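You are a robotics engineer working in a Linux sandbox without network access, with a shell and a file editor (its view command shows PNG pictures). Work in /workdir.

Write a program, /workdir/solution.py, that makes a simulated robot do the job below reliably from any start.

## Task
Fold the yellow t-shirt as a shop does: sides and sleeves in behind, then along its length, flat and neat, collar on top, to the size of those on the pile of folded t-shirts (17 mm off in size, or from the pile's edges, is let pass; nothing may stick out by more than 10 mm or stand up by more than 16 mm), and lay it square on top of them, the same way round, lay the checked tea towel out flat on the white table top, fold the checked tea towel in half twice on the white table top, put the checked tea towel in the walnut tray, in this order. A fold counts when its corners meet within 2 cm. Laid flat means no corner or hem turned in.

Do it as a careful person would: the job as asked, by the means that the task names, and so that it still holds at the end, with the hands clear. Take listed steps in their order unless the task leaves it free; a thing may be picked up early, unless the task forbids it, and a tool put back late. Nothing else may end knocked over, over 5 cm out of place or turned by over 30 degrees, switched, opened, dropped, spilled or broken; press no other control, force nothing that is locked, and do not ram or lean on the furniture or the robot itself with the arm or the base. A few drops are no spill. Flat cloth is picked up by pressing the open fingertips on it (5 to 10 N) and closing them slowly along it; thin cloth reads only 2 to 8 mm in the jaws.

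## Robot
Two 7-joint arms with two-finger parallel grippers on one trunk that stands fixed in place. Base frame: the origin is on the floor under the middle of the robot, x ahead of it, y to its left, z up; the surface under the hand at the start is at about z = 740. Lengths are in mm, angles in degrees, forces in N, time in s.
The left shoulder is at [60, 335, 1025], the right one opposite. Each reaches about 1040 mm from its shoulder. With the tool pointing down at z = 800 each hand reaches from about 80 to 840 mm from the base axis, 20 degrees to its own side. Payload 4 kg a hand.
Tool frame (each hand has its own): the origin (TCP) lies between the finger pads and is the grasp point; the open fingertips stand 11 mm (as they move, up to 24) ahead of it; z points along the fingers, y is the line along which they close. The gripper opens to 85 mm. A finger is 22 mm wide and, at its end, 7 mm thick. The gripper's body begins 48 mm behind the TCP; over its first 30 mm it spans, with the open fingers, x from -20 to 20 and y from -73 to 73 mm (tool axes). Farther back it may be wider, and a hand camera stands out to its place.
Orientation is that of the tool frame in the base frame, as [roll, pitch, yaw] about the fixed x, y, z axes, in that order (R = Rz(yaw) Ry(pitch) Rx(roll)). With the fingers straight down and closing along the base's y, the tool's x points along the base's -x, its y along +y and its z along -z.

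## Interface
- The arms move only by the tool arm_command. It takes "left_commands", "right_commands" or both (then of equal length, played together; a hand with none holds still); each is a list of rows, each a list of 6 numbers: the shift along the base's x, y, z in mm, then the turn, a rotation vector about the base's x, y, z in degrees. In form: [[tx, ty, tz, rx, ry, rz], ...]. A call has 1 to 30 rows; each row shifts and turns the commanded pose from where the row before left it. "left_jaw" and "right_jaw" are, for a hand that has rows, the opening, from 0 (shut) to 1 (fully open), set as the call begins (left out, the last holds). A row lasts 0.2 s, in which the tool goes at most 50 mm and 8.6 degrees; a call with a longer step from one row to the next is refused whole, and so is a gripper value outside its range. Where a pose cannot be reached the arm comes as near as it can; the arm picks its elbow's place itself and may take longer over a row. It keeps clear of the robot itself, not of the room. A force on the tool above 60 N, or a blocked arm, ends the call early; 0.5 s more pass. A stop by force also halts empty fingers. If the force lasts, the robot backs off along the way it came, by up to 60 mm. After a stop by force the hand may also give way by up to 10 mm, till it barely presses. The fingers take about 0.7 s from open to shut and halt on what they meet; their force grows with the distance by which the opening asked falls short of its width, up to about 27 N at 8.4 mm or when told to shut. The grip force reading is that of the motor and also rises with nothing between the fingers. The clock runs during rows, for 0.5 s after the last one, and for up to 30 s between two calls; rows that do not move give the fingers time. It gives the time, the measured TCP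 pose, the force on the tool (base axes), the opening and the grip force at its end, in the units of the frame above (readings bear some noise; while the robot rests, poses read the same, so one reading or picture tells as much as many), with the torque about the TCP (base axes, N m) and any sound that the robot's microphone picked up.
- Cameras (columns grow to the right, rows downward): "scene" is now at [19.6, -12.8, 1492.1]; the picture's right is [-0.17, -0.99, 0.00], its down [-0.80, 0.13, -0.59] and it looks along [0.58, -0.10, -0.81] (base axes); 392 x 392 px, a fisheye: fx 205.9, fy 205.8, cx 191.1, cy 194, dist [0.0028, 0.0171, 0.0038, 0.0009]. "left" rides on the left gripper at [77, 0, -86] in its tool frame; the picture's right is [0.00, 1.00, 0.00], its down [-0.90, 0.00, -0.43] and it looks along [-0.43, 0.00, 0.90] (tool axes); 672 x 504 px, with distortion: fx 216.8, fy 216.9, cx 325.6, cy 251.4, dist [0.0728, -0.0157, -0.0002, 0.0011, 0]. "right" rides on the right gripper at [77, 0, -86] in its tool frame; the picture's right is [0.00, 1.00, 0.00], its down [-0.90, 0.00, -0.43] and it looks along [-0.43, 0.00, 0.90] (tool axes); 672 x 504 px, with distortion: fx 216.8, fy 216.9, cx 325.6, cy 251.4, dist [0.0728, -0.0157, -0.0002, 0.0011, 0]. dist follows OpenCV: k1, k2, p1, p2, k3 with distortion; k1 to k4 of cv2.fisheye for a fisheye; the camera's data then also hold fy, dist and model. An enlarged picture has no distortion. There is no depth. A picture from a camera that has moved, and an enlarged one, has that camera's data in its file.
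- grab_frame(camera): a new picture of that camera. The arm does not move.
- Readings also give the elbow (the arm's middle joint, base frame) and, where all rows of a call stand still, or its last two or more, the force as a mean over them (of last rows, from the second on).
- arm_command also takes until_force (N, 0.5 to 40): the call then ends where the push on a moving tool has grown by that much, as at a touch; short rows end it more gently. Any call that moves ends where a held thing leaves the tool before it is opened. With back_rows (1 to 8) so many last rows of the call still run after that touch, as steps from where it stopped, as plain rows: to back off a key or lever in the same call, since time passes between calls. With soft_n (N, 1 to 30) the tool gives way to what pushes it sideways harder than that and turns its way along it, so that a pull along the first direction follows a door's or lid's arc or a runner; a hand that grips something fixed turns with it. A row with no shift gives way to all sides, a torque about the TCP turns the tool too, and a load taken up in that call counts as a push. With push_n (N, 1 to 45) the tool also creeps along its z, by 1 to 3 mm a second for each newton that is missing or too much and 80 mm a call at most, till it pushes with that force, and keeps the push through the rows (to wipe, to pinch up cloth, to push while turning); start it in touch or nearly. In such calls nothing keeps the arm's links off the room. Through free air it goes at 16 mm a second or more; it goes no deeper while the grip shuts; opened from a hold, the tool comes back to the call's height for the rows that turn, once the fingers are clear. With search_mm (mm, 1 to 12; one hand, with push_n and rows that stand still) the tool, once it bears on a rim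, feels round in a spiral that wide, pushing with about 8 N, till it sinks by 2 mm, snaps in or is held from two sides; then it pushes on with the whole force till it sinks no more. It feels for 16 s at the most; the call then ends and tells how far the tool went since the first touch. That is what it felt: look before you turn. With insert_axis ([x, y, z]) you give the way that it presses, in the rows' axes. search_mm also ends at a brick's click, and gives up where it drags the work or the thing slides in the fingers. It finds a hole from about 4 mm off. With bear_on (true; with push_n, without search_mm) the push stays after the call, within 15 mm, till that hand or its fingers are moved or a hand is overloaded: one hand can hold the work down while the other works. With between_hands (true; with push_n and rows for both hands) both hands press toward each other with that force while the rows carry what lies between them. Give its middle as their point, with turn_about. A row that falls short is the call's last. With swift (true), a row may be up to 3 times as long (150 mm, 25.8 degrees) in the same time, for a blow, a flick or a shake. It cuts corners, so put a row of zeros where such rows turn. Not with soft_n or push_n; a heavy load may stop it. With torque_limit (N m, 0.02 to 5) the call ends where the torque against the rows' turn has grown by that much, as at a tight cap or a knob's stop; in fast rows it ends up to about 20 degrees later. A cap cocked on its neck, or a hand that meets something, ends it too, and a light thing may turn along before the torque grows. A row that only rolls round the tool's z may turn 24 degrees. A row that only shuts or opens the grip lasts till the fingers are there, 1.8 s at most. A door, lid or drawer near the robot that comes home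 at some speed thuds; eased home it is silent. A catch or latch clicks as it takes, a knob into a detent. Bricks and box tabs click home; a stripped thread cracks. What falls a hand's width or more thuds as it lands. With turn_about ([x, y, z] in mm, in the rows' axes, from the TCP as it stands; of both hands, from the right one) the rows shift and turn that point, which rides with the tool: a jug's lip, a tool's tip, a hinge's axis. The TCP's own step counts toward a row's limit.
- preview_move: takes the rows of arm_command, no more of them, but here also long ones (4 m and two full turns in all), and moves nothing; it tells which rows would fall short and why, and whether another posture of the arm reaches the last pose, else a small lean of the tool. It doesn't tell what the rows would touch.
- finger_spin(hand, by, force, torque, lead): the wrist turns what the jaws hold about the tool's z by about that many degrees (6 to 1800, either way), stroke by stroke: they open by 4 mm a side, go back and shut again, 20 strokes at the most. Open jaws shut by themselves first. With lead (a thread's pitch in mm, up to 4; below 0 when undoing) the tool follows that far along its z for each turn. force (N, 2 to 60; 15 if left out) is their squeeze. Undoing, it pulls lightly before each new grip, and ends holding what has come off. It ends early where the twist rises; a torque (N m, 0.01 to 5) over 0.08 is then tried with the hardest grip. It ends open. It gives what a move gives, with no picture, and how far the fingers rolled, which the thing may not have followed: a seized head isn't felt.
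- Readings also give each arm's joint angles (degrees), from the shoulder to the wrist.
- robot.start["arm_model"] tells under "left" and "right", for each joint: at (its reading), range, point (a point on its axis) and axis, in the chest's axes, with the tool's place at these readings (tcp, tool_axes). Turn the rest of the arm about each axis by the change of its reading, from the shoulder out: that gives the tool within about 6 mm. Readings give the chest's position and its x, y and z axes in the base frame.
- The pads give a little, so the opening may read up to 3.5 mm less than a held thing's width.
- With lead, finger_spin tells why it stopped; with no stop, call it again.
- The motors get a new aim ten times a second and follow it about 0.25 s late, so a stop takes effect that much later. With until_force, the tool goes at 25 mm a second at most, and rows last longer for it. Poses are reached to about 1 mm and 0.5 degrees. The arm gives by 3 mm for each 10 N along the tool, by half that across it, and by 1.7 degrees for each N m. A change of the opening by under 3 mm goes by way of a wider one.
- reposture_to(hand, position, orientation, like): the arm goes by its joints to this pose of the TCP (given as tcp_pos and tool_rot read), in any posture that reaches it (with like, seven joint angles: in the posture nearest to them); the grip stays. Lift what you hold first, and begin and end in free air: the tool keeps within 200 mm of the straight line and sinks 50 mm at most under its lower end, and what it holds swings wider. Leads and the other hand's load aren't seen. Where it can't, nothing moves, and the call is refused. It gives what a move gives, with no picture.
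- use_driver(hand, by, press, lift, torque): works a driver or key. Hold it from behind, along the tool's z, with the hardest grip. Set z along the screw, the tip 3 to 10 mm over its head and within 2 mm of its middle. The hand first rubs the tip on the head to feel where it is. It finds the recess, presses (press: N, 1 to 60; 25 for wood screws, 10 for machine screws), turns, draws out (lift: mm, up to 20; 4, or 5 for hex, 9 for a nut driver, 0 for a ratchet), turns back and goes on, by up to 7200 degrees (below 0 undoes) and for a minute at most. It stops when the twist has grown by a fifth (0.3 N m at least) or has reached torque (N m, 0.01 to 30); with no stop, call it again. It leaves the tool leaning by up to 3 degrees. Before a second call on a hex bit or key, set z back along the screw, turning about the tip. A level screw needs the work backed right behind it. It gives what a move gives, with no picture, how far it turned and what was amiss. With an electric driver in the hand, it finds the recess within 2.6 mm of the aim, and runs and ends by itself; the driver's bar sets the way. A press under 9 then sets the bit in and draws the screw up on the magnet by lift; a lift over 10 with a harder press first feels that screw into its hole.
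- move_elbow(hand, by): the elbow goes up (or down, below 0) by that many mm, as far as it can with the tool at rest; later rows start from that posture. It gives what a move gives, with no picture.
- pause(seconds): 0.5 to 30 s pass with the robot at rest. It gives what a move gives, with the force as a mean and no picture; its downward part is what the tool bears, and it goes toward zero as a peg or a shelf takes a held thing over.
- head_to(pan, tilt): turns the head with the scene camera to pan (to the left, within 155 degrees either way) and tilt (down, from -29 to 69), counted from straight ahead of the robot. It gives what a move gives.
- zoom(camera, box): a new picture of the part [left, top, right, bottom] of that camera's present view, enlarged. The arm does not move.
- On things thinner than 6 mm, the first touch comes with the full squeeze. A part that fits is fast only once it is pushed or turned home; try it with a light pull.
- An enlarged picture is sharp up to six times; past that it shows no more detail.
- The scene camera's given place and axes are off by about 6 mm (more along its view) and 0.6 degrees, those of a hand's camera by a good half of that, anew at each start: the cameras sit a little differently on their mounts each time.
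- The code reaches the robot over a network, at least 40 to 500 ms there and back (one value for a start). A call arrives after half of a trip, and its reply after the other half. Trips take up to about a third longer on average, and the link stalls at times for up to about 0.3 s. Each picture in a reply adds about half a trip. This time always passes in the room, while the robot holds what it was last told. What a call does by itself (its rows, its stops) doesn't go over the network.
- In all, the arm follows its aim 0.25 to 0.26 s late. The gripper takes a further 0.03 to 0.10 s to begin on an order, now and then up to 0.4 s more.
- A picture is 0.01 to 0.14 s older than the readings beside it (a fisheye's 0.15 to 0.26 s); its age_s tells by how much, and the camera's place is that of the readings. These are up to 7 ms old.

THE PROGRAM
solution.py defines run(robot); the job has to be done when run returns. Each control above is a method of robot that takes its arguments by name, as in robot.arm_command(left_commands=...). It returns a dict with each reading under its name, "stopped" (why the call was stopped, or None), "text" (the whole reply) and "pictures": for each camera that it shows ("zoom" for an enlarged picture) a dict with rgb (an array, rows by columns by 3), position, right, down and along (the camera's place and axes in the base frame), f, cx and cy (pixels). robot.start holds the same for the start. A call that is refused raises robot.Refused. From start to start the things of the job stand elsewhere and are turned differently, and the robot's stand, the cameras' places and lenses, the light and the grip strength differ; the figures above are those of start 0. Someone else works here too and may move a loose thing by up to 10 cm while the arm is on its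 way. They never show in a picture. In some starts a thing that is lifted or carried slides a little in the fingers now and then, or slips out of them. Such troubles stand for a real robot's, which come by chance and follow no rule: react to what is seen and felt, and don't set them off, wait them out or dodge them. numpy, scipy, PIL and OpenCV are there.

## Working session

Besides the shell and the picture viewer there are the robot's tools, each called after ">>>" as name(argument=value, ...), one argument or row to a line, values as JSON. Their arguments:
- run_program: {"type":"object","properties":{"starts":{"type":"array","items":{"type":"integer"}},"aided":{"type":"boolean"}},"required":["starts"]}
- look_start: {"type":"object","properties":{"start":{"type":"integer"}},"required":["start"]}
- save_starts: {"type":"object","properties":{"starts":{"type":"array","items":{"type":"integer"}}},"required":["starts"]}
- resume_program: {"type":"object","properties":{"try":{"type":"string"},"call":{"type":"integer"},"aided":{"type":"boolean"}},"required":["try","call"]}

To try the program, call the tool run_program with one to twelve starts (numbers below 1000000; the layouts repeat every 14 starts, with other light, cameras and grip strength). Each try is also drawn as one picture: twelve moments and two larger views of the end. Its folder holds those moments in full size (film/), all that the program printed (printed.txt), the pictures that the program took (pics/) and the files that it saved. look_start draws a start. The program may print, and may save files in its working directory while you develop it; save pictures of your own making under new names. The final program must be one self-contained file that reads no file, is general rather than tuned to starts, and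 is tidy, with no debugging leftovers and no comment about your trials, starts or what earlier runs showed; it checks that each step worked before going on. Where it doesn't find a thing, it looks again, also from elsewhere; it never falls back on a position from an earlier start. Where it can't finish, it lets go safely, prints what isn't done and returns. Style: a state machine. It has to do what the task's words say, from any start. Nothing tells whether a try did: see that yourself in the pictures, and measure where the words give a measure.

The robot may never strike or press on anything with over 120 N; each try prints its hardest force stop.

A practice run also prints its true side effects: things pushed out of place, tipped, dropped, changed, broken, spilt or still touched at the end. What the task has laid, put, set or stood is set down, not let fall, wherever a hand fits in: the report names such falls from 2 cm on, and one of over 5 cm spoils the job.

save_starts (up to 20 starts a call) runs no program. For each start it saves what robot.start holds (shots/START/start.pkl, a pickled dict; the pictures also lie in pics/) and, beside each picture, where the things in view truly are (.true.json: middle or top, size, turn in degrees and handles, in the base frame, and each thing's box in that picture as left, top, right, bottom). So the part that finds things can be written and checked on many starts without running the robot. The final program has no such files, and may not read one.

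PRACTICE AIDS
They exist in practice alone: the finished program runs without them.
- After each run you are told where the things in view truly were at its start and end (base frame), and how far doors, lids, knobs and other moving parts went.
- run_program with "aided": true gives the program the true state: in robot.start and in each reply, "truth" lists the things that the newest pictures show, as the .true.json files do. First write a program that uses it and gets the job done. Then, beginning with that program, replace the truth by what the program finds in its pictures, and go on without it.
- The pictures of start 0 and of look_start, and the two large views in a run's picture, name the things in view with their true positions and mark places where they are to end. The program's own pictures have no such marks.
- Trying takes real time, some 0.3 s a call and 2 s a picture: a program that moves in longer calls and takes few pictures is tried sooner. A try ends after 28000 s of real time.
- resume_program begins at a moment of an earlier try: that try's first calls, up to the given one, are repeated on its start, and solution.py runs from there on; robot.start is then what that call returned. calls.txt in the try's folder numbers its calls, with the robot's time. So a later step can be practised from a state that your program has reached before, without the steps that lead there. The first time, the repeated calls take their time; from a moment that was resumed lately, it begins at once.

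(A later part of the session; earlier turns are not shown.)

>>> run_program(
  starts=[0],
  aided=true,
)

```text
start 0: the program ran to its end; ended at 26 s after 15 calls; force stops 0; side effects: child tee is still touched; picture: runs/002_start0/film.png
truly, at the start (base frame, mm): yellow t-shirt middle [770.0, 341.0, 773.0], its own corners (two of the hem, then the upper outer ends) [[714.0, 265.0, 742.0], [701.0, 441.0, 745.0], [769.0, 410.0, 741.0], [772.0, 320.0, 741.0]], the middle of its top edge [790.0, 405.0, 742.0], 18% lying open; checked tea towel middle [521.0, 357.0, 759.0], its own corners [[471.0, 359.0, 741.0], [431.0, 288.0, 762.0], [631.0, 350.0, 744.0], [615.0, 474.0, 741.0]], 22% lying open; white table top top [699.0, -40.0, 740.0], turned 90.0 degrees; linen tray top [647.0, -79.0, 746.0], turned 111.0 degrees; walnut tray middle [647.0, -79.0, 755.0], turned 111.0 degrees; nylon collar middle [424.0, 635.0, 745.0], turned -90.0 degrees; long brass spacer middle [569.0, 658.0, 773.0], turned -90.0 degrees; domed nut middle [359.0, 645.0, 751.0], turned -90.0 degrees; long brass spacer middle [569.0, 708.0, 773.0], turned -90.0 degrees; grind wheel middle [424.0, 710.0, 746.0], turned -90.0 degrees; iron bridge middle [489.0, 710.0, 748.0], turned -90.0 degrees
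truly, at the end (base frame, mm): yellow t-shirt middle [709.0, 318.0, 1009.0], its own corners (two of the hem, then the upper outer ends) [[685.0, 262.0, 869.0], [654.0, 373.0, 898.0], [706.0, 358.0, 1006.0], [712.0, 292.0, 896.0]], the middle of its top edge [731.0, 363.0, 979.0], 12% lying open; checked tea towel middle [521.0, 357.0, 759.0], its own corners [[471.0, 359.0, 741.0], [431.0, 288.0, 762.0], [631.0, 350.0, 744.0], [615.0, 474.0, 741.0]], 22% lying open; white table top top [699.0, -40.0, 740.0], turned 90.0 degrees; linen tray top [647.0, -79.0, 746.0], turned 111.0 degrees; folded blue t-shirt middle [603.0, -457.0, 771.0], turned 28.0 degrees; folded green t-shirt middle [609.0, -444.0, 750.0], turned 26.0 degrees
 [-42.7, 60.8, -91.1, 61.3, 64.4, 104.3, 157.8]
right_elbow: [319.5, -586.9, 1235.2]
left joints allow a turn about the tool's z of: [360.0, 0.0]
chest position: [-0.0, 0.0, 1024.8]
chest axes: [[1.0, 0.0, 0.0], [0.0, 1.0, 0.0], [0.0, 0.0, 1.0]]
head pan, tilt: [0.1, 49.9]
arm_command real 44.6 sim 22.1 None []
time_s: 22.1
left_tcp_pos: [703.1, 319.7, 1069.7]
left_tool_rot: [-179.9, 0.1, -180.0]
left_contact_force: [-0.6, -0.3, -1.0]
left_wrist_torque: [0.02, 0.02, 0.0]
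left_gripper_width: 16.1
left_finger_force: 26.1
left_joint angles: [5.7, 58.9, 71.8, 8.9, -67.2, 117.8, -176.2]
left_elbow: [422.8, 301.8, 1235.9]
left hand out of reach, approached as far as the arm can: row 7 (row 7: joint 6, 7 at its end (1 is at the shoulder); short by 20.0 mm and 0.0 degrees)
right_tcp_pos: [599.3, -468.7, 1009.6]
right_tool_rot: [-179.9, 0.1, 180.0]
right_contact_force: [-0.6, 0.5, -0.6]
right_wrist_torque: [0.0, 0.0, -0.02]
right_gripper_width: 84.9
right_finger_force: 0.0
right_joint angles: [-42.7, 60.8, -91.1, 61.3, 64.4, 104.3, 157.8]
right_elbow: [319.5, -586.9, 1235.2]
left joints allow a turn about the tool's z of: [350.0, 0.0]
chest position: [-0.0, 0.0, 1024.8]
chest axes: [[1.0, 0.0, 0.0], [0.0, 1.0, 0.0], [0.0, 0.0, 1.0]]
head pan, tilt: [0.1, 49.9]
[{'name': 'yellow t-shirt', 'centre': [709.0, 318.0, 1009.0], 'corners': [[612.0, 336.0, 934.0], [671.0, 254.0, 878.0], [800.0, 325.0, 1036.0], [776.0, 374.0, 937.0]], 'top_z': 1115.0, 'own_corners': [[686.0, 260.0, 869.0], [654.0, 372.0, 898.0], [706.0, 358.0, 1006.0], [712.0, 291.0, 896.0]], 'lies_open': 0.12, 'neck': [731.0, 363.0, 979.0]}, {'name': 'checked tea towel', 'centre': [521.0, 357.0, 759.0], 'corners': [[442.0, 406.0, 746.0], [431.0, 288.0, 762.0], [604.0, 302.0, 779.0], [615.0, 474.0, 741.0]], 'top_z': 799.0, 'own_corners': [[471.0, 359.0, 741.0], [431.0, 288.0, 762.0], [631.0, 350.0, 744.0], [615.0, 474.0, 741.0]], 'lies_open': 0.22}, {'name': 'white table top', 'top': [699.0, -40.0, 740.0], 'size': [1190.0, 690.0], 'yaw': 90.0}, {'name': 'linen tray', 'top': [647.0, -79.0, 746.0], 'size': [263.0, 188.0], 'yaw': 111.0}, {'name': 'folded blue t-shirt', 'centre': [603.0, -457.0, 771.0], 'size': [189.0, 229.0, 21.0], 'yaw': 28.0, 'tilt': 0, 'foot_top_z': [761.0, 782.0]}, {'name':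 'folded green t-shirt', 'centre': [609.0, -444.0, 750.0], 'size': [189.0, 229.0, 21.0], 'yaw': 26.0, 'tilt': 0, 'foot_top_z': [738.0, 762.0]}]
pause real 26.1 sim 24.9 None []
grab_frame real 5.4 sim None None ['scene']
```

```bash
cd /workdir; ls -R runs | head -50; cat runs/002_start0/calls.txt | cut -c1-200; cut -c1-600 runs/002_start0/printed.txt | head -70
```

```text
runs:
002_start0

runs/002_start0:
calls.txt
film
film.png
pics
printed.txt
solution.py

runs/002_start0/film:
00_0s.png
01_6s.png
02_6s.png
03_6s.png
04_11s.png
05_11s.png
06_18s.png
07_18s.png
08_25s.png
09_25s.png
10_25s.png
11_26s.png

runs/002_start0/pics:
000_left.json
000_left.png
000_right.json
000_right.png
000_scene.json
000_scene.png
004_scene.json
004_scene.png
005_zoom.json
005_zoom.png
006_zoom.json
006_zoom.png
007_zoom.json
007_zoom.png
008_zoom.json
008_zoom.png
011_zoom.json
011_zoom.png
012_zoom.json
012_zoom.png
019_scene.json
019_scene.png
1 4.1 s arm_command
2 5.7 s head_to
3 6.0 s grab_frame
4 6.6 s zoom
5 7.0 s zoom
6 7.5 s zoom
7 8.0 s zoom
8 11.3 s arm_command
9 11.6 s zoom
10 12.1 s zoom
11 14.5 s arm_command
12 18.1 s arm_command
13 22.1 s arm_command
14 24.9 s pause
15 25.3 s grab_frame
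/workdir/runs/002_start0 ['Refused', 'start']
arm_command real 2.9 sim 4.1 None []
time_s: 4.1
left_tcp_pos: [400.1, 600.8, 1100.9]
left_tool_rot: [180.0, 0.0, 180.0]
left_contact_force: [0.1, -0.7, -0.5]
left_wrist_torque: [0.02, -0.01, 0.01]
left_gripper_width: 85.6
left_finger_force: 0.0
left_joint angles: [-16.4, 17.7, 32.2, 77.3, -9.4, 87.6, -132.3]
left_elbow: [184.5, 371.3, 1425.2]
right_tcp_pos: [399.4, -651.3, 1099.0]
right_tool_rot: [179.8, 0.1, 179.9]
right_contact_force: [0.0, -0.5, 0.4]
right_wrist_torque: [0.07, 0.0, 0.05]
right_gripper_width: 84.9
right_finger_force: 0.0
right_joint angles: [-77.2, 57.3, -110.1, 68.6, 63.1, 117.6, 175.7]
right_elbow: [126.2, -674.3, 1254.9]
left joints allow a turn about the tool's z of: [360.0, -80.0]
right joints allow a turn about the tool's z of: [360.0, 0.0]
chest position: [-0.0, -0.1, 1024.8]
chest axes: [[1.0, -0.0001, 0.0], [0.0001, 1.0, 0.0], [0.0, 0.0, 1.0]]
head pan, tilt: [-9.6, 53.9]
dict_keys(['stopped', 'text', 'time_s', 'left_tcp_pos', 'left_tool_rot', 'left_contact_force', 'left_wrist_torque', 'left_gripper_width', 'left_finger_force', 'left_joint angles', 'left_elbow', 'right_tcp_pos', 'right_tool_rot', 'right_contact_force', 'right_wrist_torque', 'right_gripper_width', 'right_finger_force', 'right_joint angles', 'right_elbow', "left joints allow a turn about the tool's z of", "right joints allow a turn about the tool's z of", 'chest position', 'chest axes', 'head pan, tilt', 'truth', 'pictures'])
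[{'name': 'yellow t-shirt', 'centre': [770.0, 341.0, 773.0], 'corners': [[674.0, 410.0, 751.0], [728.0, 231.0, 752.0], [849.0, 321.0, 810.0], [834.0, 433.0, 745.0]], 'top_z': 843.0, 'own_corners': [[714.0, 265.0, 742.0], [701.0, 441.0, 745.0], [769.0, 410.0, 741.0], [772.0, 320.0, 741.0]], 'lies_open': 0.18, 'neck': [790.0, 405.0, 742.0]}, {'name': 'checked tea towel', 'centre': [521.0, 357.0, 759.0], 'corners': [[442.0, 406.0, 746.0], [431.0, 288.0, 762.0], [604.0, 302.0, 779.0], [615.0, 474.0, 741.0]], 'top_z': 799.0, 'own_corners': [[471.0, 359.0, 741.0], [431.0, 288.0, 762.0], [631.0, 350.
head_to real 1.2 sim 5.7 None []
grab_frame real 2.3 sim None None ['scene']
taken
zoom real 1.3 sim None None ['zoom']
1.06 times; it has an f, cx and cy of its own
{'position': array([2.4800e+01, 1.0000e-01, 1.4975e+03]), 'right': array([ 0.0015, -1.    ,  0.    ]), 'down': array([-0.7653, -0.0011, -0.6436]), 'along': array([ 0.6436,  0.001 , -0.7653]), 'f': 217.3, 'cx': 188.3, 'cy': 201.9, 'age_s': 0.194, 'rgb': (392, 392, 3)}
zoom real 1.2 sim None None ['zoom']
{'position': array([2.4800e+01, 1.0000e-01, 1.4975e+03]), 'right': array([ 0.0015, -1.    ,  0.    ]), 'down': array([-0.7653, -0.0011, -0.6436]), 'along': array([ 0.6436,  0.001 , -0.7653]), 'f': 986.3, 'cx': 541.9, 'cy': 325.5, 'age_s': 0.187, 'rgb': (392, 392, 3)}
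zoom real 1.1 sim None None ['zoom']
zoom real 1.3 sim None None ['zoom']
arm_command real 3.8 sim 11.3 None []
zoom real 2.0 sim None None ['zoom']
{'position': array([ 656.6,  366.9, 1094.4]), 'right': array([5.e-04, 1.e+00, 8.e-04]), 'down': array([ 9.023e-01, -8.000e-04,  4.312e-01]), 'along': array([ 4.312e-01,  5.000e-04, -9.023e-01]), 'f': 509.9, 'cx': 337.7, 'cy': 345.3, 'age_s': 0.039, 'rgb': (506, 672, 3)}
zoom real 1.3 sim None None ['zoom']
arm_command real 7.8 sim 14.5 None []
arm_command real 37.8 sim 18.1 None []
time_s: 18.1
left_tcp_pos: [769.2, 340.0, 791.3]
left_tool_rot: [-179.8, 0.2, 179.8]
left_contact_force: [-0.9, -0.4, 2.3]
left_mean force: [-0.02, 0.06, 0.97]
left_wrist_torque: [-0.03, -0.02, 0.0]
left_gripper_width: 16.1
left_finger_force: 27.1
left_joint angles: [4.2, 71.9, 23.9, 29.6, -23.2, 80.8, -172.3]
left_elbow: [457.5, 306.2, 1153.3]
right_tcp_pos: [599.3, -468.7, 1009.6]
right_tool_rot: [-179.9, 0.1, 180.0]
right_contact_force: [-0.6, 0.0, -0.5]
right_mean force: [-0.02, 0.04, -0.06]
right_wrist_torque: [-0.01, -0.03, -0.04]
right_gripper_width: 84.9
right_finger_force: 0.0
right_joint angles: [-42.7, 60.8, -91.1, 61.3, 64.4, 104.3, 157.8]
right_elbow: [319.5, -586.9, 1235.2]
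left joints allow a turn about the tool's z of: [360.0, 0.0]
chest position: [-0.0, 0.0, 1024.8]
chest axes: [[1.0, 0.0, 0.0], [0.0, 1.0, 0.0], [0.0, 0.0, 1.0]]
head pan, tilt: [0.1, 49.9]
arm_command real 44.6 sim 22.1 None []
time_s: 22.1
left_tcp_pos: [703.1, 319.7, 1069.7]
left_tool_rot: [-179.9, 0.1, -180.0]
left_contact_force: [-0.6, -0.3, -1.0]
```

View /workdir/runs/002_start0/film.png

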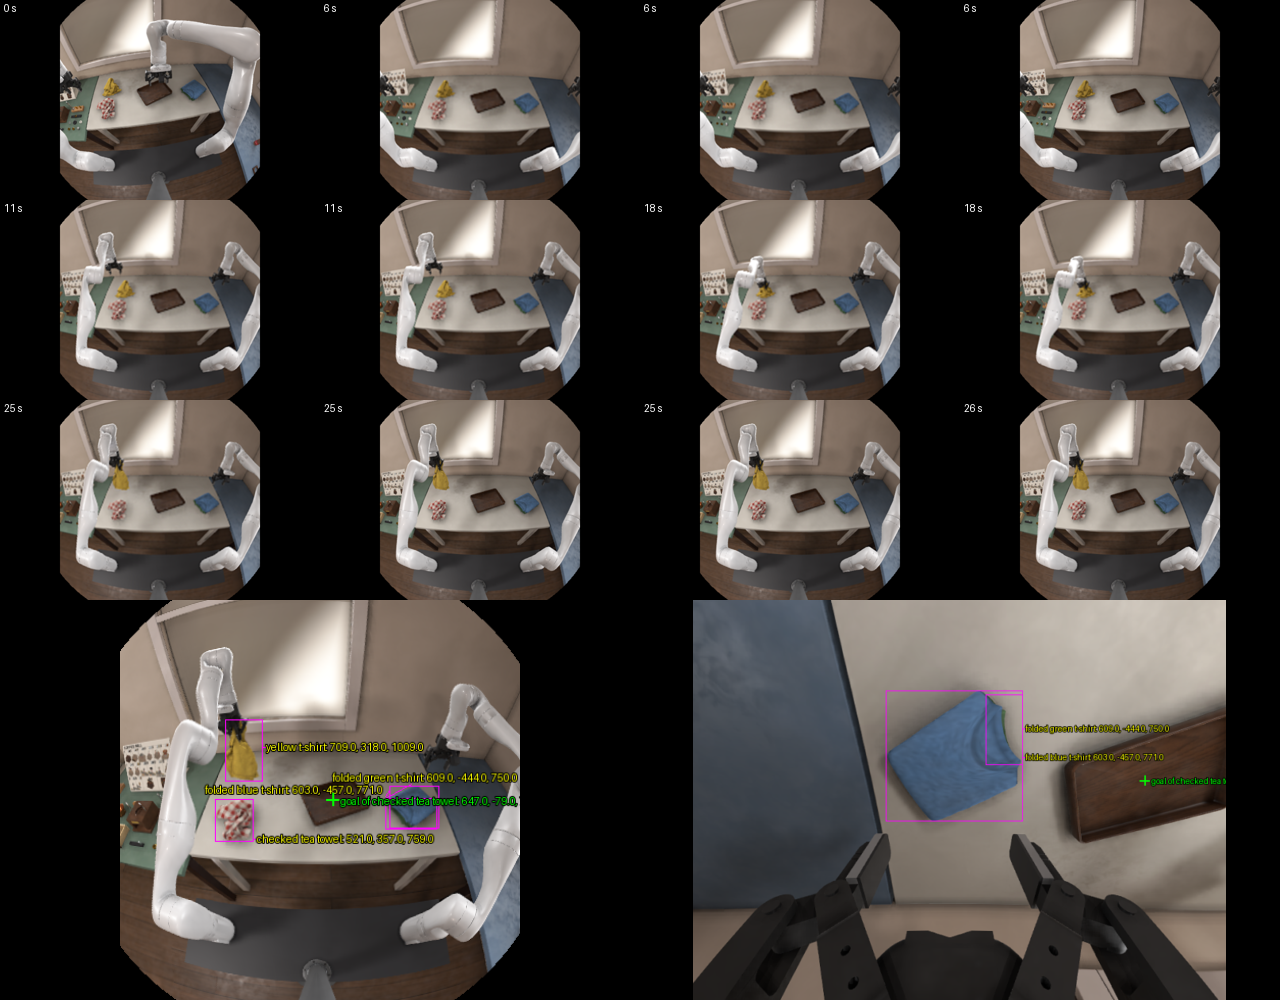

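```bash
cd /workdir; cat > mont.py <<'EOF'
import sys,cv2,numpy as np
def mont(files,out,cols=3,h=None,label=True):
    ims=[cv2.imread(f) if isinstance(f,str) else f for f in files]
    H=h or max(i.shape[0] for i in ims)
    ims=[cv2.resize(i,(int(i.shape[1]*H/i.shape[0]),H),interpolation=cv2.INTER_AREA if i.shape[0]>H else cv2.INTER_CUBIC) for i in ims]
    if label:
        for f,i in zip(files,ims):
            if isinstance(f,str):
                p=f.split('/'); t=(p[1][:16]+' ' if len(p)>2 else '')+p[-1][:-4]
                cv2.putText(i,t,(3,14),0,0.45,(0,0,0),3); cv2.putText(i,t,(3,14),0,0.45,(0,255,0),1)
    rows=[np.hstack(ims[i:i+cols]) for i in range(0,len(ims),cols)]
    W=max(r.shape[1] for r in rows)
    cv2.imwrite(out,np.vstack([np.pad(r,((0,0),(0,W-r.shape[1]),(0,0))) for r in rows]))
if __name__=='__main__':
    mont(sys.argv[3:],'viz/m.jpg',int(sys.argv[1]),int(sys.argv[2]) or None)
EOF
python3 mont.py 3 0 runs/002_start0/pics/00[678]_zoom.png runs/002_start0/pics/01?_zoom.png
```

```text
(no output)
```

View /workdir/viz/m.jpg

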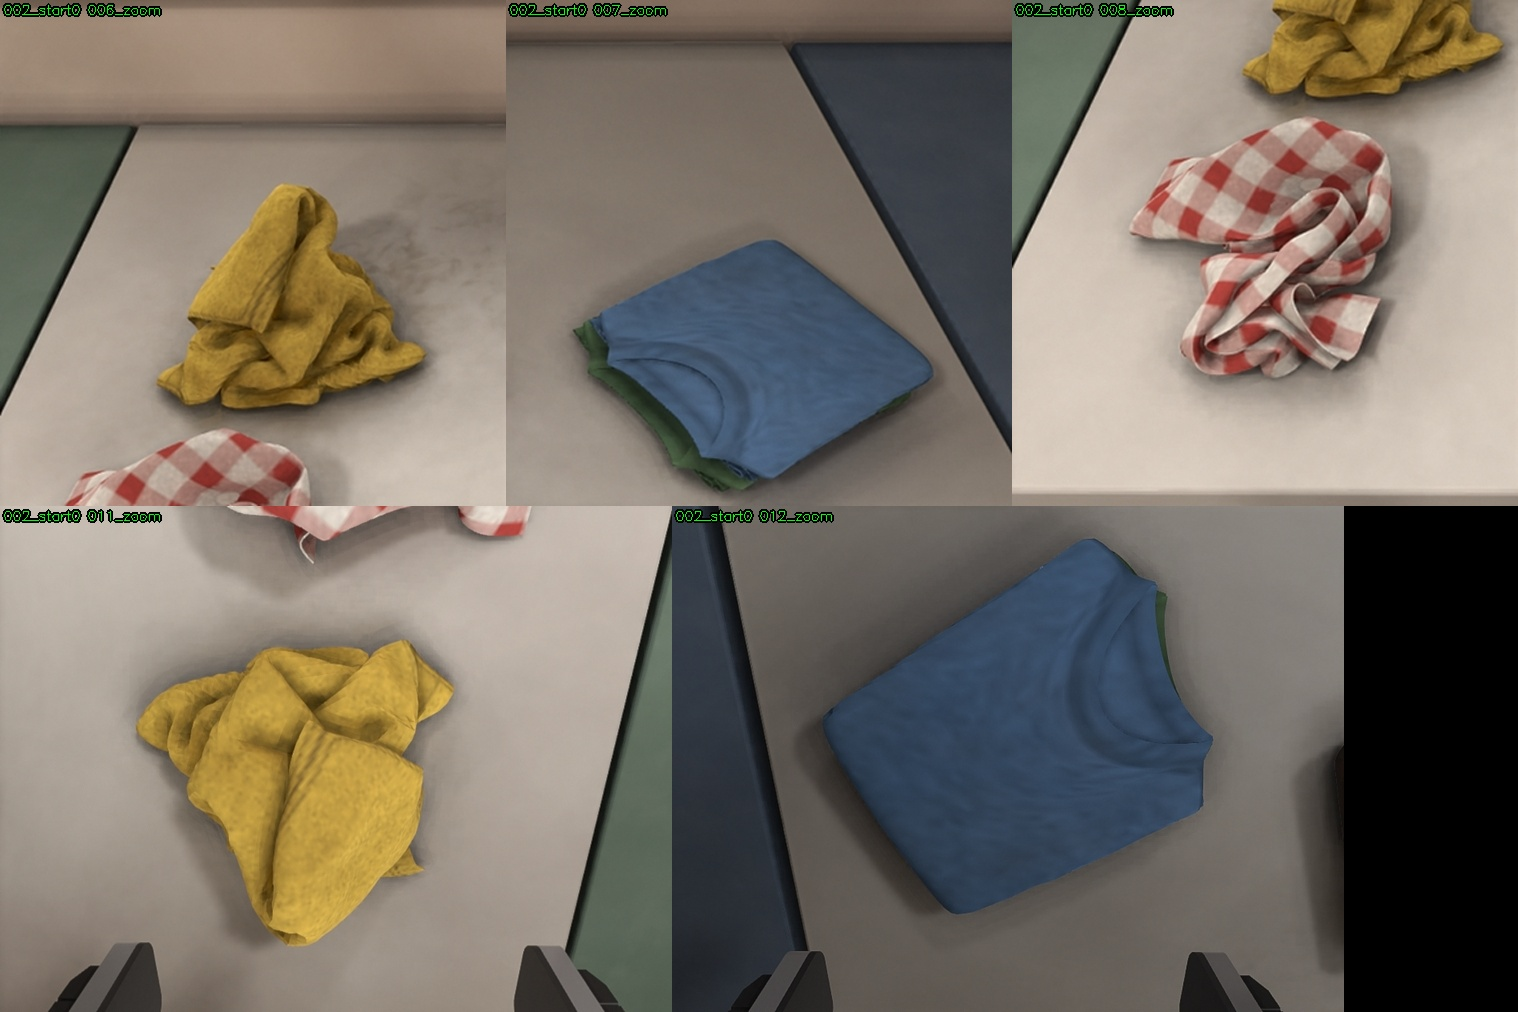

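>>> run_program(
  starts=[4,3,8,6,10,12],
  aided=true,
)

```text
start 4: the program ran to its end; ended at 14 s after 8 calls; force stops 0; side effects: child tee is still touched; picture: runs/003_start4/film.png
truly, at the start (base frame, mm): yellow t-shirt middle [786.0, 136.0, 773.0], its own corners (two of the hem, then the upper outer ends) [[733.0, 57.0, 742.0], [713.0, 233.0, 745.0], [782.0, 204.0, 741.0], [788.0, 114.0, 741.0]], the middle of its top edge [803.0, 201.0, 742.0], 18% lying open; checked tea towel middle [478.0, 133.0, 760.0], its own corners [[434.0, 178.0, 741.0], [358.0, 125.0, 756.0], [552.0, 71.0, 741.0], [599.0, 195.0, 741.0]], 21% lying open; white table top top [699.0, -190.0, 740.0], turned 90.0 degrees; linen tray top [726.0, -250.0, 746.0], turned -151.0 degrees; long brass spacer middle [569.0, 508.0, 773.0], turned -90.0 degrees; nylon collar middle [424.0, 485.0, 745.0], turned -90.0 degrees; domed nut middle [359.0, 495.0, 751.0], turned -90.0 degrees; long brass spacer middle [569.0, 558.0, 773.0], turned -90.0 degrees; burr spindle middle [569.0, 610.0, 820.0], turned -90.0 degrees; iron bridge middle [489.0, 560.0, 748.0], turned -90.0 degrees; pin block middle [569.0, 560.0, 752.0], turned -90.0 degrees; grind wheel middle [424.0, 560.0, 746.0], turned -90.0 degrees
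truly, at the end (base frame, mm): yellow t-shirt middle [750.0, 14.0, 976.0], its own corners (two of the hem, then the upper outer ends) [[730.0, -84.0, 1128.0], [732.0, 193.0, 1121.0], [742.0, 193.0, 818.0], [815.0, -96.0, 890.0]], the middle of its top edge [709.0, -30.0, 800.0], 14% lying open; checked tea towel middle [478.0, 133.0, 760.0], its own corners [[434.0, 178.0, 741.0], [358.0, 125.0, 756.0], [552.0, 71.0, 741.0], [599.0, 195.0, 741.0]], 21% lying open; white table top top [699.0, -190.0, 740.0], turned 90.0 degrees; linen tray top [726.0, -250.0, 746.0], turned -151.0 degrees
start 4 13:39:29
1 head_to real 1.1 sim 1.2 
2 arm_command real 14.3 sim 4.9  | l [712.0, 222.6, 766.7] F[-0.9, 0.0, 2.9] w36.5 | r [728.5, 41.6, 769.6] F[-6.3, -2.5, 12.2] w36.9
3 arm_command real 19.9 sim 6.1  | l [712.6, 222.5, 767.8] F[-0.3, -0.4, 4.1] w2.2 | r [731.9, 41.2, 766.3] F[-1.4, -1.2, 8.3] w4.1
4 arm_command real 63.6 sim 10.1  | l [717.0, 181.9, 1125.3] F[-0.9, 0.2, 0.8] w2.2 | r [721.3, -50.6, 1143.7] F[0.1, -0.4, 0.3] w3.9
   T {'own_corners': [[725.0, -51.0, 1100.0], [734.0, 186.0, 1103.0], [766.0, 214.0, 793.0], [813.0, -70.0, 863.0]], 'neck': [709.0, -9.0, 770.0], 'lies_open': 0.15, 'top_z': 1139.0, 'corners': [[723.0, 193.0, 1098.0], [738.0, -86.0, 834.0], [797.0, -109.0, 860.0], [775.0, 220.0, 804.0]]}
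5 zoom real 2.2
6 arm_command real 24.5 sim 11.9  | l [715.9, 184.2, 1135.1] F[0.2, -1.3, 0.1] w2.2 | r [722.6, -68.9, 1159.2] F[-0.5, -0.3, -0.7] w3.9
7 arm_command real 11.1 sim 13.4  | l [715.3, 188.8, 1143.6] F[0.2, -0.6, 0.5] w2.2 | r [724.1, -84.2, 1172.1] F[-0.9, 1.2, -0.4] w3.9
   T {'own_corners': [[730.0, -84.0, 1128.0], [732.0, 193.0, 1121.0], [739.0, 193.0, 818.0], [813.0, -97.0, 890.0]], 'neck': [709.0, -30.0, 800.0], 'lies_open': 0.13, 'top_z': 1167.0, 'corners': [[722.0, 200.0, 1116.0], [738.0, -107.0, 1161.0], [820.0, -100.0, 893.0], [746.0, 202.0, 829.0]]}
8 zoom real 2.2
end 4 13:41:49

start 3: the program ran to its end; ended at 14 s after 8 calls; force stops 0; side effects: child tee is still touched; picture: runs/003_start3/film.png
truly, at the start (base frame, mm): yellow t-shirt middle [796.0, 297.0, 773.0], its own corners (two of the hem, then the upper outer ends) [[748.0, 216.0, 742.0], [717.0, 390.0, 745.0], [787.0, 366.0, 741.0], [800.0, 276.0, 741.0]], the middle of its top edge [810.0, 363.0, 742.0], 18% lying open; checked tea towel middle [495.0, 273.0, 762.0], its own corners [[461.0, 291.0, 741.0], [395.0, 241.0, 761.0], [588.0, 250.0, 741.0], [592.0, 361.0, 741.0]], 19% lying open; white table top top [699.0, -90.0, 740.0], turned 90.0 degrees; linen tray top [769.0, -449.0, 746.0], turned -178.0 degrees; folded blue t-shirt middle [492.0, -458.0, 771.0], turned 4.0 degrees; folded green t-shirt middle [497.0, -444.0, 750.0], turned 1.0 degrees; nylon collar middle [424.0, 585.0, 745.0], turned -90.0 degrees; domed nut middle [359.0, 595.0, 751.0], turned -90.0 degrees; long brass spacer middle [569.0, 608.0, 773.0], turned -90.0 degrees
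truly, at the end (base frame, mm): yellow t-shirt middle [733.0, 145.0, 885.0], its own corners (two of the hem, then the upper outer ends) [[742.0, 142.0, 861.0], [716.0, 152.0, 1154.0], [752.0, 151.0, 838.0], [721.0, 174.0, 741.0]], the middle of its top edge [766.0, 169.0, 741.0], 12% lying open; checked tea towel middle [495.0, 273.0, 762.0], its own corners [[461.0, 291.0, 741.0], [395.0, 241.0, 761.0], [588.0, 250.0, 741.0], [592.0, 361.0, 741.0]], 19% lying open; white table top top [699.0, -90.0, 740.0], turned 90.0 degrees; linen tray top [769.0, -449.0, 746.0], turned -178.0 degrees; folded blue t-shirt middle [492.0, -458.0, 771.0], turned 4.0 degrees; folded green t-shirt middle [497.0, -444.0, 750.0], turned 1.0 degrees
start 3 13:39:31
1 head_to real 1.2 sim 1.2 
2 arm_command real 3.0 sim 4.3  | r [421.9, -448.1, 1048.2] F[0.3, 1.0, -0.6] w85.3
3 arm_command real 13.3 sim 7.7  | l [718.4, 379.5, 766.5] F[-0.4, -0.2, 6.0] w36.5
4 arm_command real 15.8 sim 8.9  | l [718.6, 378.9, 767.5] F[-0.4, -0.8, 7.7] w2.4
5 arm_command real 31.9 sim 12.8  | l [697.1, 210.4, 1175.9] F[-0.4, -0.3, -0.7] w2.0
   T {'own_corners': [[737.0, 239.0, 868.0], [716.0, 211.0, 1157.0], [736.0, 255.0, 850.0], [738.0, 203.0, 741.0]], 'neck': [763.0, 247.0, 742.0], 'lies_open': 0.14, 'top_z': 1167.0, 'corners': [[660.0, 228.0, 885.0], [750.0, 151.0, 810.0], [834.0, 256.0, 741.0], [708.0, 334.0, 838.0]]}
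6 zoom real 2.8
7 arm_command real 25.6 sim 13.9  | l [695.6, 153.4, 1171.5] F[-1.0, 0.0, -1.1] w2.0
   T {'own_corners': [[745.0, 139.0, 861.0], [716.0, 152.0, 1154.0], [752.0, 150.0, 839.0], [720.0, 174.0, 742.0]], 'neck': [764.0, 172.0, 742.0], 'lies_open': 0.12, 'top_z': 1164.0, 'corners': [[663.0, 164.0, 852.0], [681.0, 96.0, 811.0], [830.0, 145.0, 742.0], [777.0, 226.0, 820.0]]}
8 zoom real 2.9
end 3 13:41:08

start 8: the program ran to its end; ended at 22 s after 8 calls; force stops 0; side effects: checked towel is still touched; picture: runs/003_start8/film.png
truly, at the start (base frame, mm): yellow t-shirt middle [787.0, 250.0, 773.0], its own corners (two of the hem, then the upper outer ends) [[760.0, 159.0, 742.0], [688.0, 320.0, 745.0], [762.0, 314.0, 741.0], [796.0, 231.0, 741.0]], the middle of its top edge [784.0, 317.0, 742.0], 18% lying open; checked tea towel middle [509.0, 303.0, 759.0], its own corners [[443.0, 346.0, 741.0], [424.0, 243.0, 773.0], [615.0, 311.0, 741.0], [603.0, 406.0, 741.0]], 20% lying open; white table top top [699.0, -90.0, 740.0], turned 90.0 degrees; linen tray top [760.0, -308.0, 746.0], turned 77.0 degrees
truly, at the end (base frame, mm): yellow t-shirt middle [787.0, 250.0, 773.0], its own corners (two of the hem, then the upper outer ends) [[760.0, 159.0, 742.0], [688.0, 320.0, 745.0], [762.0, 314.0, 741.0], [796.0, 231.0, 741.0]], the middle of its top edge [784.0, 317.0, 742.0], 18% lying open; checked tea towel middle [604.0, 136.0, 1002.0], its own corners [[654.0, 79.0, 814.0], [560.0, 174.0, 765.0], [694.0, 121.0, 1085.0], [620.0, 65.0, 1212.0]], 9% lying open; white table top top [699.0, -90.0, 740.0], turned 90.0 degrees; linen tray top [760.0, -308.0, 746.0], turned 77.0 degrees; folded blue t-shirt middle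 [495.0, -508.0, 771.0], turned 2.0 degrees; folded green t-shirt middle [503.0, -497.0, 750.0], turned -1.0 degrees
start 8 13:39:31
1 head_to real 1.2 sim 1.2 
2 arm_command real 3.2 sim 4.5  | r [418.5, -448.2, 1050.0] F[0.4, 0.3, 0.2] w85.0
3 arm_command real 7.9 sim 8.3  | l [598.5, 396.0, 765.6] F[-1.7, 0.1, 6.4] w36.7
4 arm_command real 30.0 sim 14.1  | l [599.3, 394.9, 767.0] F[0.0, -1.5, 8.4] w3.4
5 arm_command real 23.4 sim 18.9  | l [597.9, 146.4, 1242.9] F[0.7, 0.1, -0.8] w2.6
   T {'own_corners': [[678.0, 146.0, 826.0], [560.0, 193.0, 775.0], [700.0, 171.0, 1097.0], [632.0, 99.0, 1222.0]], 'lies_open': 0.09, 'top_z': 1238.0, 'corners': [[553.0, 164.0, 844.0], [632.0, 99.0, 1222.0], [700.0, 171.0, 1097.0], [621.0, 238.0, 806.0]]}
6 zoom real 2.3
7 arm_command real 20.3 sim 21.2  | l [589.5, 113.6, 1232.3] F[0.3, -0.3, -0.3] w2.6
   T {'own_corners': [[630.0, 46.0, 816.0], [546.0, 132.0, 765.0], [690.0, 115.0, 1081.0], [620.0, 64.0, 1212.0]], 'lies_open': 0.1, 'top_z': 1228.0, 'corners': [[536.0, 109.0, 836.0], [630.0, 46.0, 816.0], [690.0, 115.0, 1081.0], [612.0, 196.0, 798.0]]}
8 zoom real 3.4
end 8 13:41:03

start 6: the program ran to its end; ended at 16 s after 5 calls; force stops 0; side effects: checked towel is still touched; picture: runs/003_start6/film.png
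truly, at the start (base frame, mm): yellow t-shirt middle [794.0, 323.0, 773.0], its own corners (two of the hem, then the upper outer ends) [[740.0, 244.0, 742.0], [721.0, 420.0, 745.0], [789.0, 391.0, 741.0], [796.0, 301.0, 741.0]], the middle of its top edge [811.0, 388.0, 742.0], 18% lying open; checked tea towel middle [484.0, 241.0, 759.0], its own corners [[447.0, 248.0, 741.0], [401.0, 181.0, 762.0], [587.0, 233.0, 741.0], [574.0, 331.0, 741.0]], 20% lying open; white table top top [699.0, -90.0, 740.0], turned 90.0 degrees; linen tray top [738.0, -183.0, 746.0], turned 23.0 degrees; long brass spacer middle [569.0, 608.0, 773.0], turned -90.0 degrees; nylon collar middle [424.0, 585.0, 745.0], turned -90.0 degrees; domed nut middle [359.0, 595.0, 751.0], turned -90.0 degrees; long brass spacer middle [569.0, 658.0, 773.0], turned -90.0 degrees; iron bridge middle [489.0, 660.0, 748.0], turned -90.0 degrees; burr spindle middle [569.0, 710.0, 820.0], turned -90.0 degrees; pin block middle [569.0, 660.0, 752.0], turned -90.0 degrees; grind wheel middle [424.0, 660.0, 746.0], turned -90.0 degrees; walnut tray middle [738.0, -183.0, 755.0], turned 23.0 degrees
truly, at the end (base frame, mm): yellow t-shirt middle [794.0, 323.0, 773.0], its own corners (two of the hem, then the upper outer ends) [[740.0, 244.0, 742.0], [721.0, 420.0, 745.0], [789.0, 391.0, 741.0], [796.0, 301.0, 741.0]], the middle of its top edge [811.0, 388.0, 742.0], 18% lying open; checked tea towel middle [728.0, -155.0, 1054.0], its own corners [[706.0, -132.0, 826.0], [748.0, -193.0, 882.0], [776.0, -196.0, 1238.0], [792.0, -136.0, 1048.0]], 9% lying open; white table top top [699.0, -90.0, 740.0], turned 90.0 degrees; linen tray top [738.0, -183.0, 746.0], turned 23.0 degrees
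start 6 13:39:29
1 head_to real 1.4 sim 1.2 
2 arm_command real 13.3 sim 5.3  | l [568.3, 325.7, 766.0] F[-2.0, 0.9, 6.8] w36.3 | r [571.8, 221.3, 763.3] F[-1.4, -0.5, 7.1] w37.9
3 arm_command real 29.9 sim 10.8  | l [569.1, 325.4, 765.6] F[0.0, 0.7, 5.9] w0.1 | r [573.5, 222.2, 764.6] F[0.1, 0.4, 7.0] w2.5
4 arm_command real 25.1 sim 15.6  | l [716.7, 39.5, 1259.7] F[0.5, 0.6, -0.2] w0.1 | r [717.8, -184.3, 1253.7] F[-0.2, 0.0, -0.2] w2.5
   T {'own_corners': [[709.0, -150.0, 824.0], [750.0, -213.0, 885.0], [777.0, -196.0, 1238.0], [790.0, -143.0, 1046.0]], 'lies_open': 0.08, 'top_z': 1254.0, 'corners': [[667.0, -175.0, 849.0], [696.0, -226.0, 879.0], [777.0, -196.0, 1238.0], [785.0, -110.0, 974.0]]}
5 zoom real 1.6
end 6 13:40:41

start 10: the program ran to its end; ended at 18 s after 8 calls; force stops 0; side effects: none; picture: runs/003_start10/film.png
truly, at the start (base frame, mm): yellow t-shirt middle [787.0, 184.0, 773.0], its own corners (two of the hem, then the upper outer ends) [[732.0, 106.0, 742.0], [716.0, 282.0, 745.0], [784.0, 252.0, 741.0], [789.0, 162.0, 741.0]], the middle of its top edge [806.0, 248.0, 742.0], 19% lying open; checked tea towel middle [515.0, 209.0, 759.0], its own corners [[477.0, 230.0, 741.0], [399.0, 187.0, 755.0], [622.0, 153.0, 741.0], [654.0, 277.0, 741.0]], 23% lying open; white table top top [699.0, -190.0, 740.0], turned 90.0 degrees; linen tray top [558.0, -193.0, 746.0], turned 8.0 degrees; walnut tray middle [558.0, -193.0, 755.0], turned 8.0 degrees; long brass spacer middle [569.0, 508.0, 773.0], turned -90.0 degrees; nylon collar middle [424.0, 485.0, 745.0], turned -90.0 degrees; domed nut middle [359.0, 495.0, 751.0], turned -90.0 degrees; long brass spacer middle [569.0, 558.0, 773.0], turned -90.0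 degrees; iron bridge middle [489.0, 560.0, 748.0], turned -90.0 degrees
truly, at the end (base frame, mm): yellow t-shirt middle [787.0, 184.0, 773.0], its own corners (two of the hem, then the upper outer ends) [[732.0, 106.0, 742.0], [716.0, 282.0, 745.0], [784.0, 252.0, 741.0], [789.0, 162.0, 741.0]], the middle of its top edge [806.0, 248.0, 742.0], 19% lying open; checked tea towel middle [515.0, 209.0, 759.0], its own corners [[477.0, 230.0, 741.0], [399.0, 187.0, 755.0], [622.0, 153.0, 741.0], [654.0, 277.0, 741.0]], 23% lying open; white table top top [699.0, -190.0, 740.0], turned 90.0 degrees; linen tray top [775.0, -197.0, 746.0], turned 8.0 degrees; walnut tray middle [775.0, -197.0, 755.0], turned 8.0 degrees; folded blue t-shirt middle [557.0, -553.0, 771.0], turned 22.0 degrees; folded green t-shirt middle [560.0, -540.0, 750.0], turned 19.0 degrees; long brass spacer middle [569.0, 508.0, 773.0], turned -90.0 degrees; nylon collar middle [424.0, 485.0, 745.0], turned -90.0 degrees; domed nut middle [359.0, 495.0, 751.0], turned -90.0 degrees; long brass spacer middle [569.0, 558.0, 773.0], turned -90.0 degrees; iron bridge middle [489.0, 560.0, 748.0], turned -90.0 degrees
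start 10 13:39:30
1 arm_command real 5.4 sim 5.4  | r [569.8, -288.5, 772.3] F[0.5, 0.2, -0.1] w45.5
2 grab_frame real 2.2
3 arm_command real 1.9 sim 7.2  | r [570.0, -288.7, 772.8] F[0.2, -0.2, 0.1] w5.9
4 arm_command real 3.7 sim 9.8  | r [572.9, -291.0, 831.1] F[0.0, -0.4, -2.4] w5.9
time_s: 9.8
left_tcp_pos: [475.3, 263.9, 1082.2]
left_tool_rot: [-180.0, 0.0, -179.9]
left_contact_force: [0.8, 0.5, -0.3]
left_mean force: [0.15, 0.07, 0.14]
left_wrist_torque: [-0.03, 0.0, -0.04]
left_gripper_width: 85.3
left_finger_force: 0.0
left_joint angles: [-31.3, 26.1, -63.6, 80.9, 23.2, 87.0, 148.9]
left_elbow: [208.8, 429.6, 1405.3]
right_tcp_pos: [572.9, -291.0, 831.1]
right_tool_rot: [179.9, -0.1, 8.1]
right_contact_force: [-0.1, 0.0, -2.9]
right_mean force: [0.03, -0.35, -2.45]
right_wrist_torque: [-0.28, -0.07, 0.02]
right_gripper_width: 5.9
right_finger_force: 36.1
right_joint angles: [7.0, 40.6, 4.5, 89.8, -3.7, 49.7, 6.8]
right_elbow: [332.6, -303.4, 1340.7]
right joints allow a turn about the tool's z of: [220.0, -220.0]
chest position: [0.0, 0.1, 1024.8]
chest axes: [[1.0, 0.0, -0.0001], [0.0, 1.0, 0.0], [0.0001, 0.0, 1.0]]
head pan, tilt: [-31.1, 68.8]
5 grab_frame real 1.6
{'name': 'walnut tray', 'centre': [559.0, -195.0, 812.0], 'size': [275.0, 200.0, 30.0], 'yaw': 8.0, 'tilt': 1, 'foot_top_z': [795.0, 829.0]}
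6 arm_command real 6.0 sim 13.3  | r [786.2, -288.9, 830.6] F[0.0, -1.0, -3.7] w5.9
7 arm_command real 3.0 sim 14.7  | r [786.3, -288.9, 830.9] F[-0.2, 0.1, -0.6] w44.9
8 arm_command real 3.4 sim 17.6  | r [673.2, -289.1, 973.9] F[0.0, 0.0, -0.7] w44.9
end 10 13:39:57

start 12: the program ran to its end; ended at 36 s after 26 calls; force stops 0; side effects: none; picture: runs/003_start12/film.png
truly, at the start (base frame, mm): yellow t-shirt middle [780.0, 293.0, 773.0], its own corners (two of the hem, then the upper outer ends) [[734.0, 210.0, 742.0], [698.0, 383.0, 745.0], [769.0, 360.0, 741.0], [785.0, 272.0, 741.0]], the middle of its top edge [792.0, 359.0, 742.0], 19% lying open; checked tea towel middle [496.0, 272.0, 759.0], its own corners [[451.0, 271.0, 741.0], [400.0, 203.0, 761.0], [622.0, 287.0, 741.0], [526.0, 396.0, 741.0]], 22% lying open; white table top top [699.0, -90.0, 740.0], turned 90.0 degrees; linen tray top [755.0, -424.0, 746.0], turned -100.0 degrees; long brass spacer middle [569.0, 608.0, 773.0], turned -90.0 degrees; nylon collar middle [424.0, 585.0, 745.0], turned -90.0 degrees; domed nut middle [359.0, 595.0, 751.0], turned -90.0 degrees
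truly, at the end (base frame, mm): yellow t-shirt middle [780.0, 293.0, 773.0], its own corners (two of the hem, then the upper outer ends) [[734.0, 210.0, 742.0], [698.0, 383.0, 745.0], [769.0, 360.0, 741.0], [785.0, 272.0, 741.0]], the middle of its top edge [792.0, 359.0, 742.0], 19% lying open; checked tea towel middle [496.0, 272.0, 759.0], its own corners [[451.0, 271.0, 741.0], [400.0, 203.0, 761.0], [622.0, 287.0, 741.0], [526.0, 396.0, 741.0]], 22% lying open; white table top top [699.0, -90.0, 740.0], turned 90.0 degrees; linen tray top [755.0, -424.0, 746.0], turned -100.0 degrees; long brass spacer middle [569.0, 608.0, 773.0], turned -90.0 degrees; nylon collar middle [424.0, 585.0, 745.0], turned -90.0 degrees; folded blue t-shirt middle [488.0, -487.0, 771.0], turned 3.0 degrees; folded green t-shirt middle [493.0, -474.0, 750.0], turned 1.0 degrees; domed nut middle [359.0, 595.0, 751.0], turned -90.0 degrees
[480.4, -79.5, 762.6] F[-0.2, -0.1, 0.1] w40.5
10 arm_command real 1.5 sim 16.5  | r [480.0, -79.6, 770.1] F[-0.1, -0.1, -0.0] w20.4
11 arm_command real 1.7 sim 18.4 stopped in row 5 (right hand): the force on the tool changed by as much as was asked; the commanded pose now lies on the row's line, as far along as the tool got | r [479.3, -79.8, 764.0] F[0.4, -0.5, 0.5] w20.4
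12 arm_command real 2.6 sim 19.9  | r [479.5, -79.8, 764.0] F[-0.1, 0.1, 0.1] w20.4
13 arm_command real 1.7 sim 21.4  | r [480.4, -80.2, 770.2] F[-0.0, 0.2, 0.3] w0.0
14 arm_command real 2.3 sim 23.2 stopped in row 5 (right hand): the force on the tool changed by as much as was asked; the commanded pose now lies on the row's line, as far along as the tool got | r [480.2, -80.6, 764.0] F[-0.6, 0.5, 0.3] w0.0
15 arm_command real 1.7 sim 24.6  | r [479.5, -80.5, 764.0] F[0.0, 0.0, 0.0] w0.0
16 arm_command real 2.4 sim 26.1  | r [480.5, -79.6, 789.8] F[-0.3, -0.2, 0.4] w39.8
17 arm_command real 1.1 sim 26.9  | r [479.6, -80.0, 764.6] F[-0.3, -0.2, 0.5] w39.8
18 arm_command real 2.0 sim 28.4  | r [479.9, -79.8, 762.6] F[-1.2, -0.7, 5.9] w40.5
19 arm_command real 2.0 sim 29.9  | r [481.3, -79.8, 763.9] F[-0.2, -1.5, 5.8] w0.0
20 arm_command real 2.6 sim 31.6  | r [480.9, -79.7, 763.8] F[0.0, 0.1, 0.4] w40.1
21 arm_command real 1.4 sim 32.8  | r [481.0, -79.6, 764.1] F[0.1, 0.2, 0.5] w20.1
22 arm_command real 1.5 sim 34.1  | r [481.9, -80.0, 764.2] F[-0.3, 0.2, 0.1] w0.1
23 arm_command real 1.6 sim 35.4  | r [477.4, -81.4, 897.2] F[0.2, -0.5, -0.4] w0.1
24 preview_move real 1.3
{'stopped': None, 'text': 'right hand would fall short: row 1 (row 1: joint 4 at its end (1 is at the shoulder); short by 349.0 mm and 0.0 degrees; no clear posture reaches the last pose from here)', 'right hand would fall short': 'row 1 (row 1: joint 4 at its end (1 is at the shoulder); short by 349.0 mm and 0.0 degrees; no clear posture reaches the last pose from here)', 'pictures': {}}
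25 preview_move real 1.0
{'stopped': None, 'text': 'left hand would fall short: row 1, 2 (row 1: the arm would meet the other arm; short by 63.0 mm and 23.0 degrees; another posture of the arm reaches the last pose)', 'left hand would fall short': 'row 1, 2 (row 1: the arm would meet the other arm; short by 63.0 mm and 23.0 degrees; another posture of the arm reaches the last pose)', 'pictures': {}}
26 preview_move real 0.3
{'stopped': None, 'text': 'every row is in reach', 'every row is in reach': '', 'pictures': {}}
end 12 13:40:14
```

```bash
cd /workdir; head -12 runs/003_start12/printed.txt | cut -c1-30,160-260; cat runs/003_start4/calls.txt; ls runs/003_start4 runs/003_start4/pics; python3 mont.py 4 0 runs/003_start[4386]/pics/*zoom.png
```

```text
start 12 13:39:29
1 arm_command real 1.7 sim 2.6
2 arm_command real 1.1 sim 4.4ine, as far along as the tool got | r [480.5, -79.8, 750.8] F[-0.4, 0.3, 0.4] w85.4
3 arm_command real 0.9 sim 5.9
4 arm_command real 2.7 sim 7.3
5 arm_command real 1.6 sim 9.0ine, as far along as the tool got | r [479.9, -80.0, 758.7] F[0.1, 0.2, 1.0] w60.6
6 arm_command real 1.3 sim 10.
7 arm_command real 1.8 sim 11.
8 arm_command real 2.9 sim 13.line, as far along as the tool got | r [480.4, -79.7, 762.6] F[0.2, -0.3, -0.1] w40.5
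9 arm_command real 1.4 sim 15.
10 arm_command real 1.5 sim 16
11 arm_command real 1.7 sim 18 line, as far along as the tool got | r [479.3, -79.8, 764.0] F[0.4, -0.5, 0.5] w20.4
1 1.2 s head_to
2 4.9 s arm_command
3 6.1 s arm_command
4 10.1 s arm_command
5 10.2 s zoom
6 11.9 s arm_command
7 13.4 s arm_command
8 13.5 s zoom
runs/003_start4:
calls.txt
film
film.png
pics
printed.txt
solution.py

runs/003_start4/pics:
000_left.json
000_left.png
000_right.json
000_right.png
000_scene.json
000_scene.png
006_zoom.json
006_zoom.png
010_zoom.json
010_zoom.png
```

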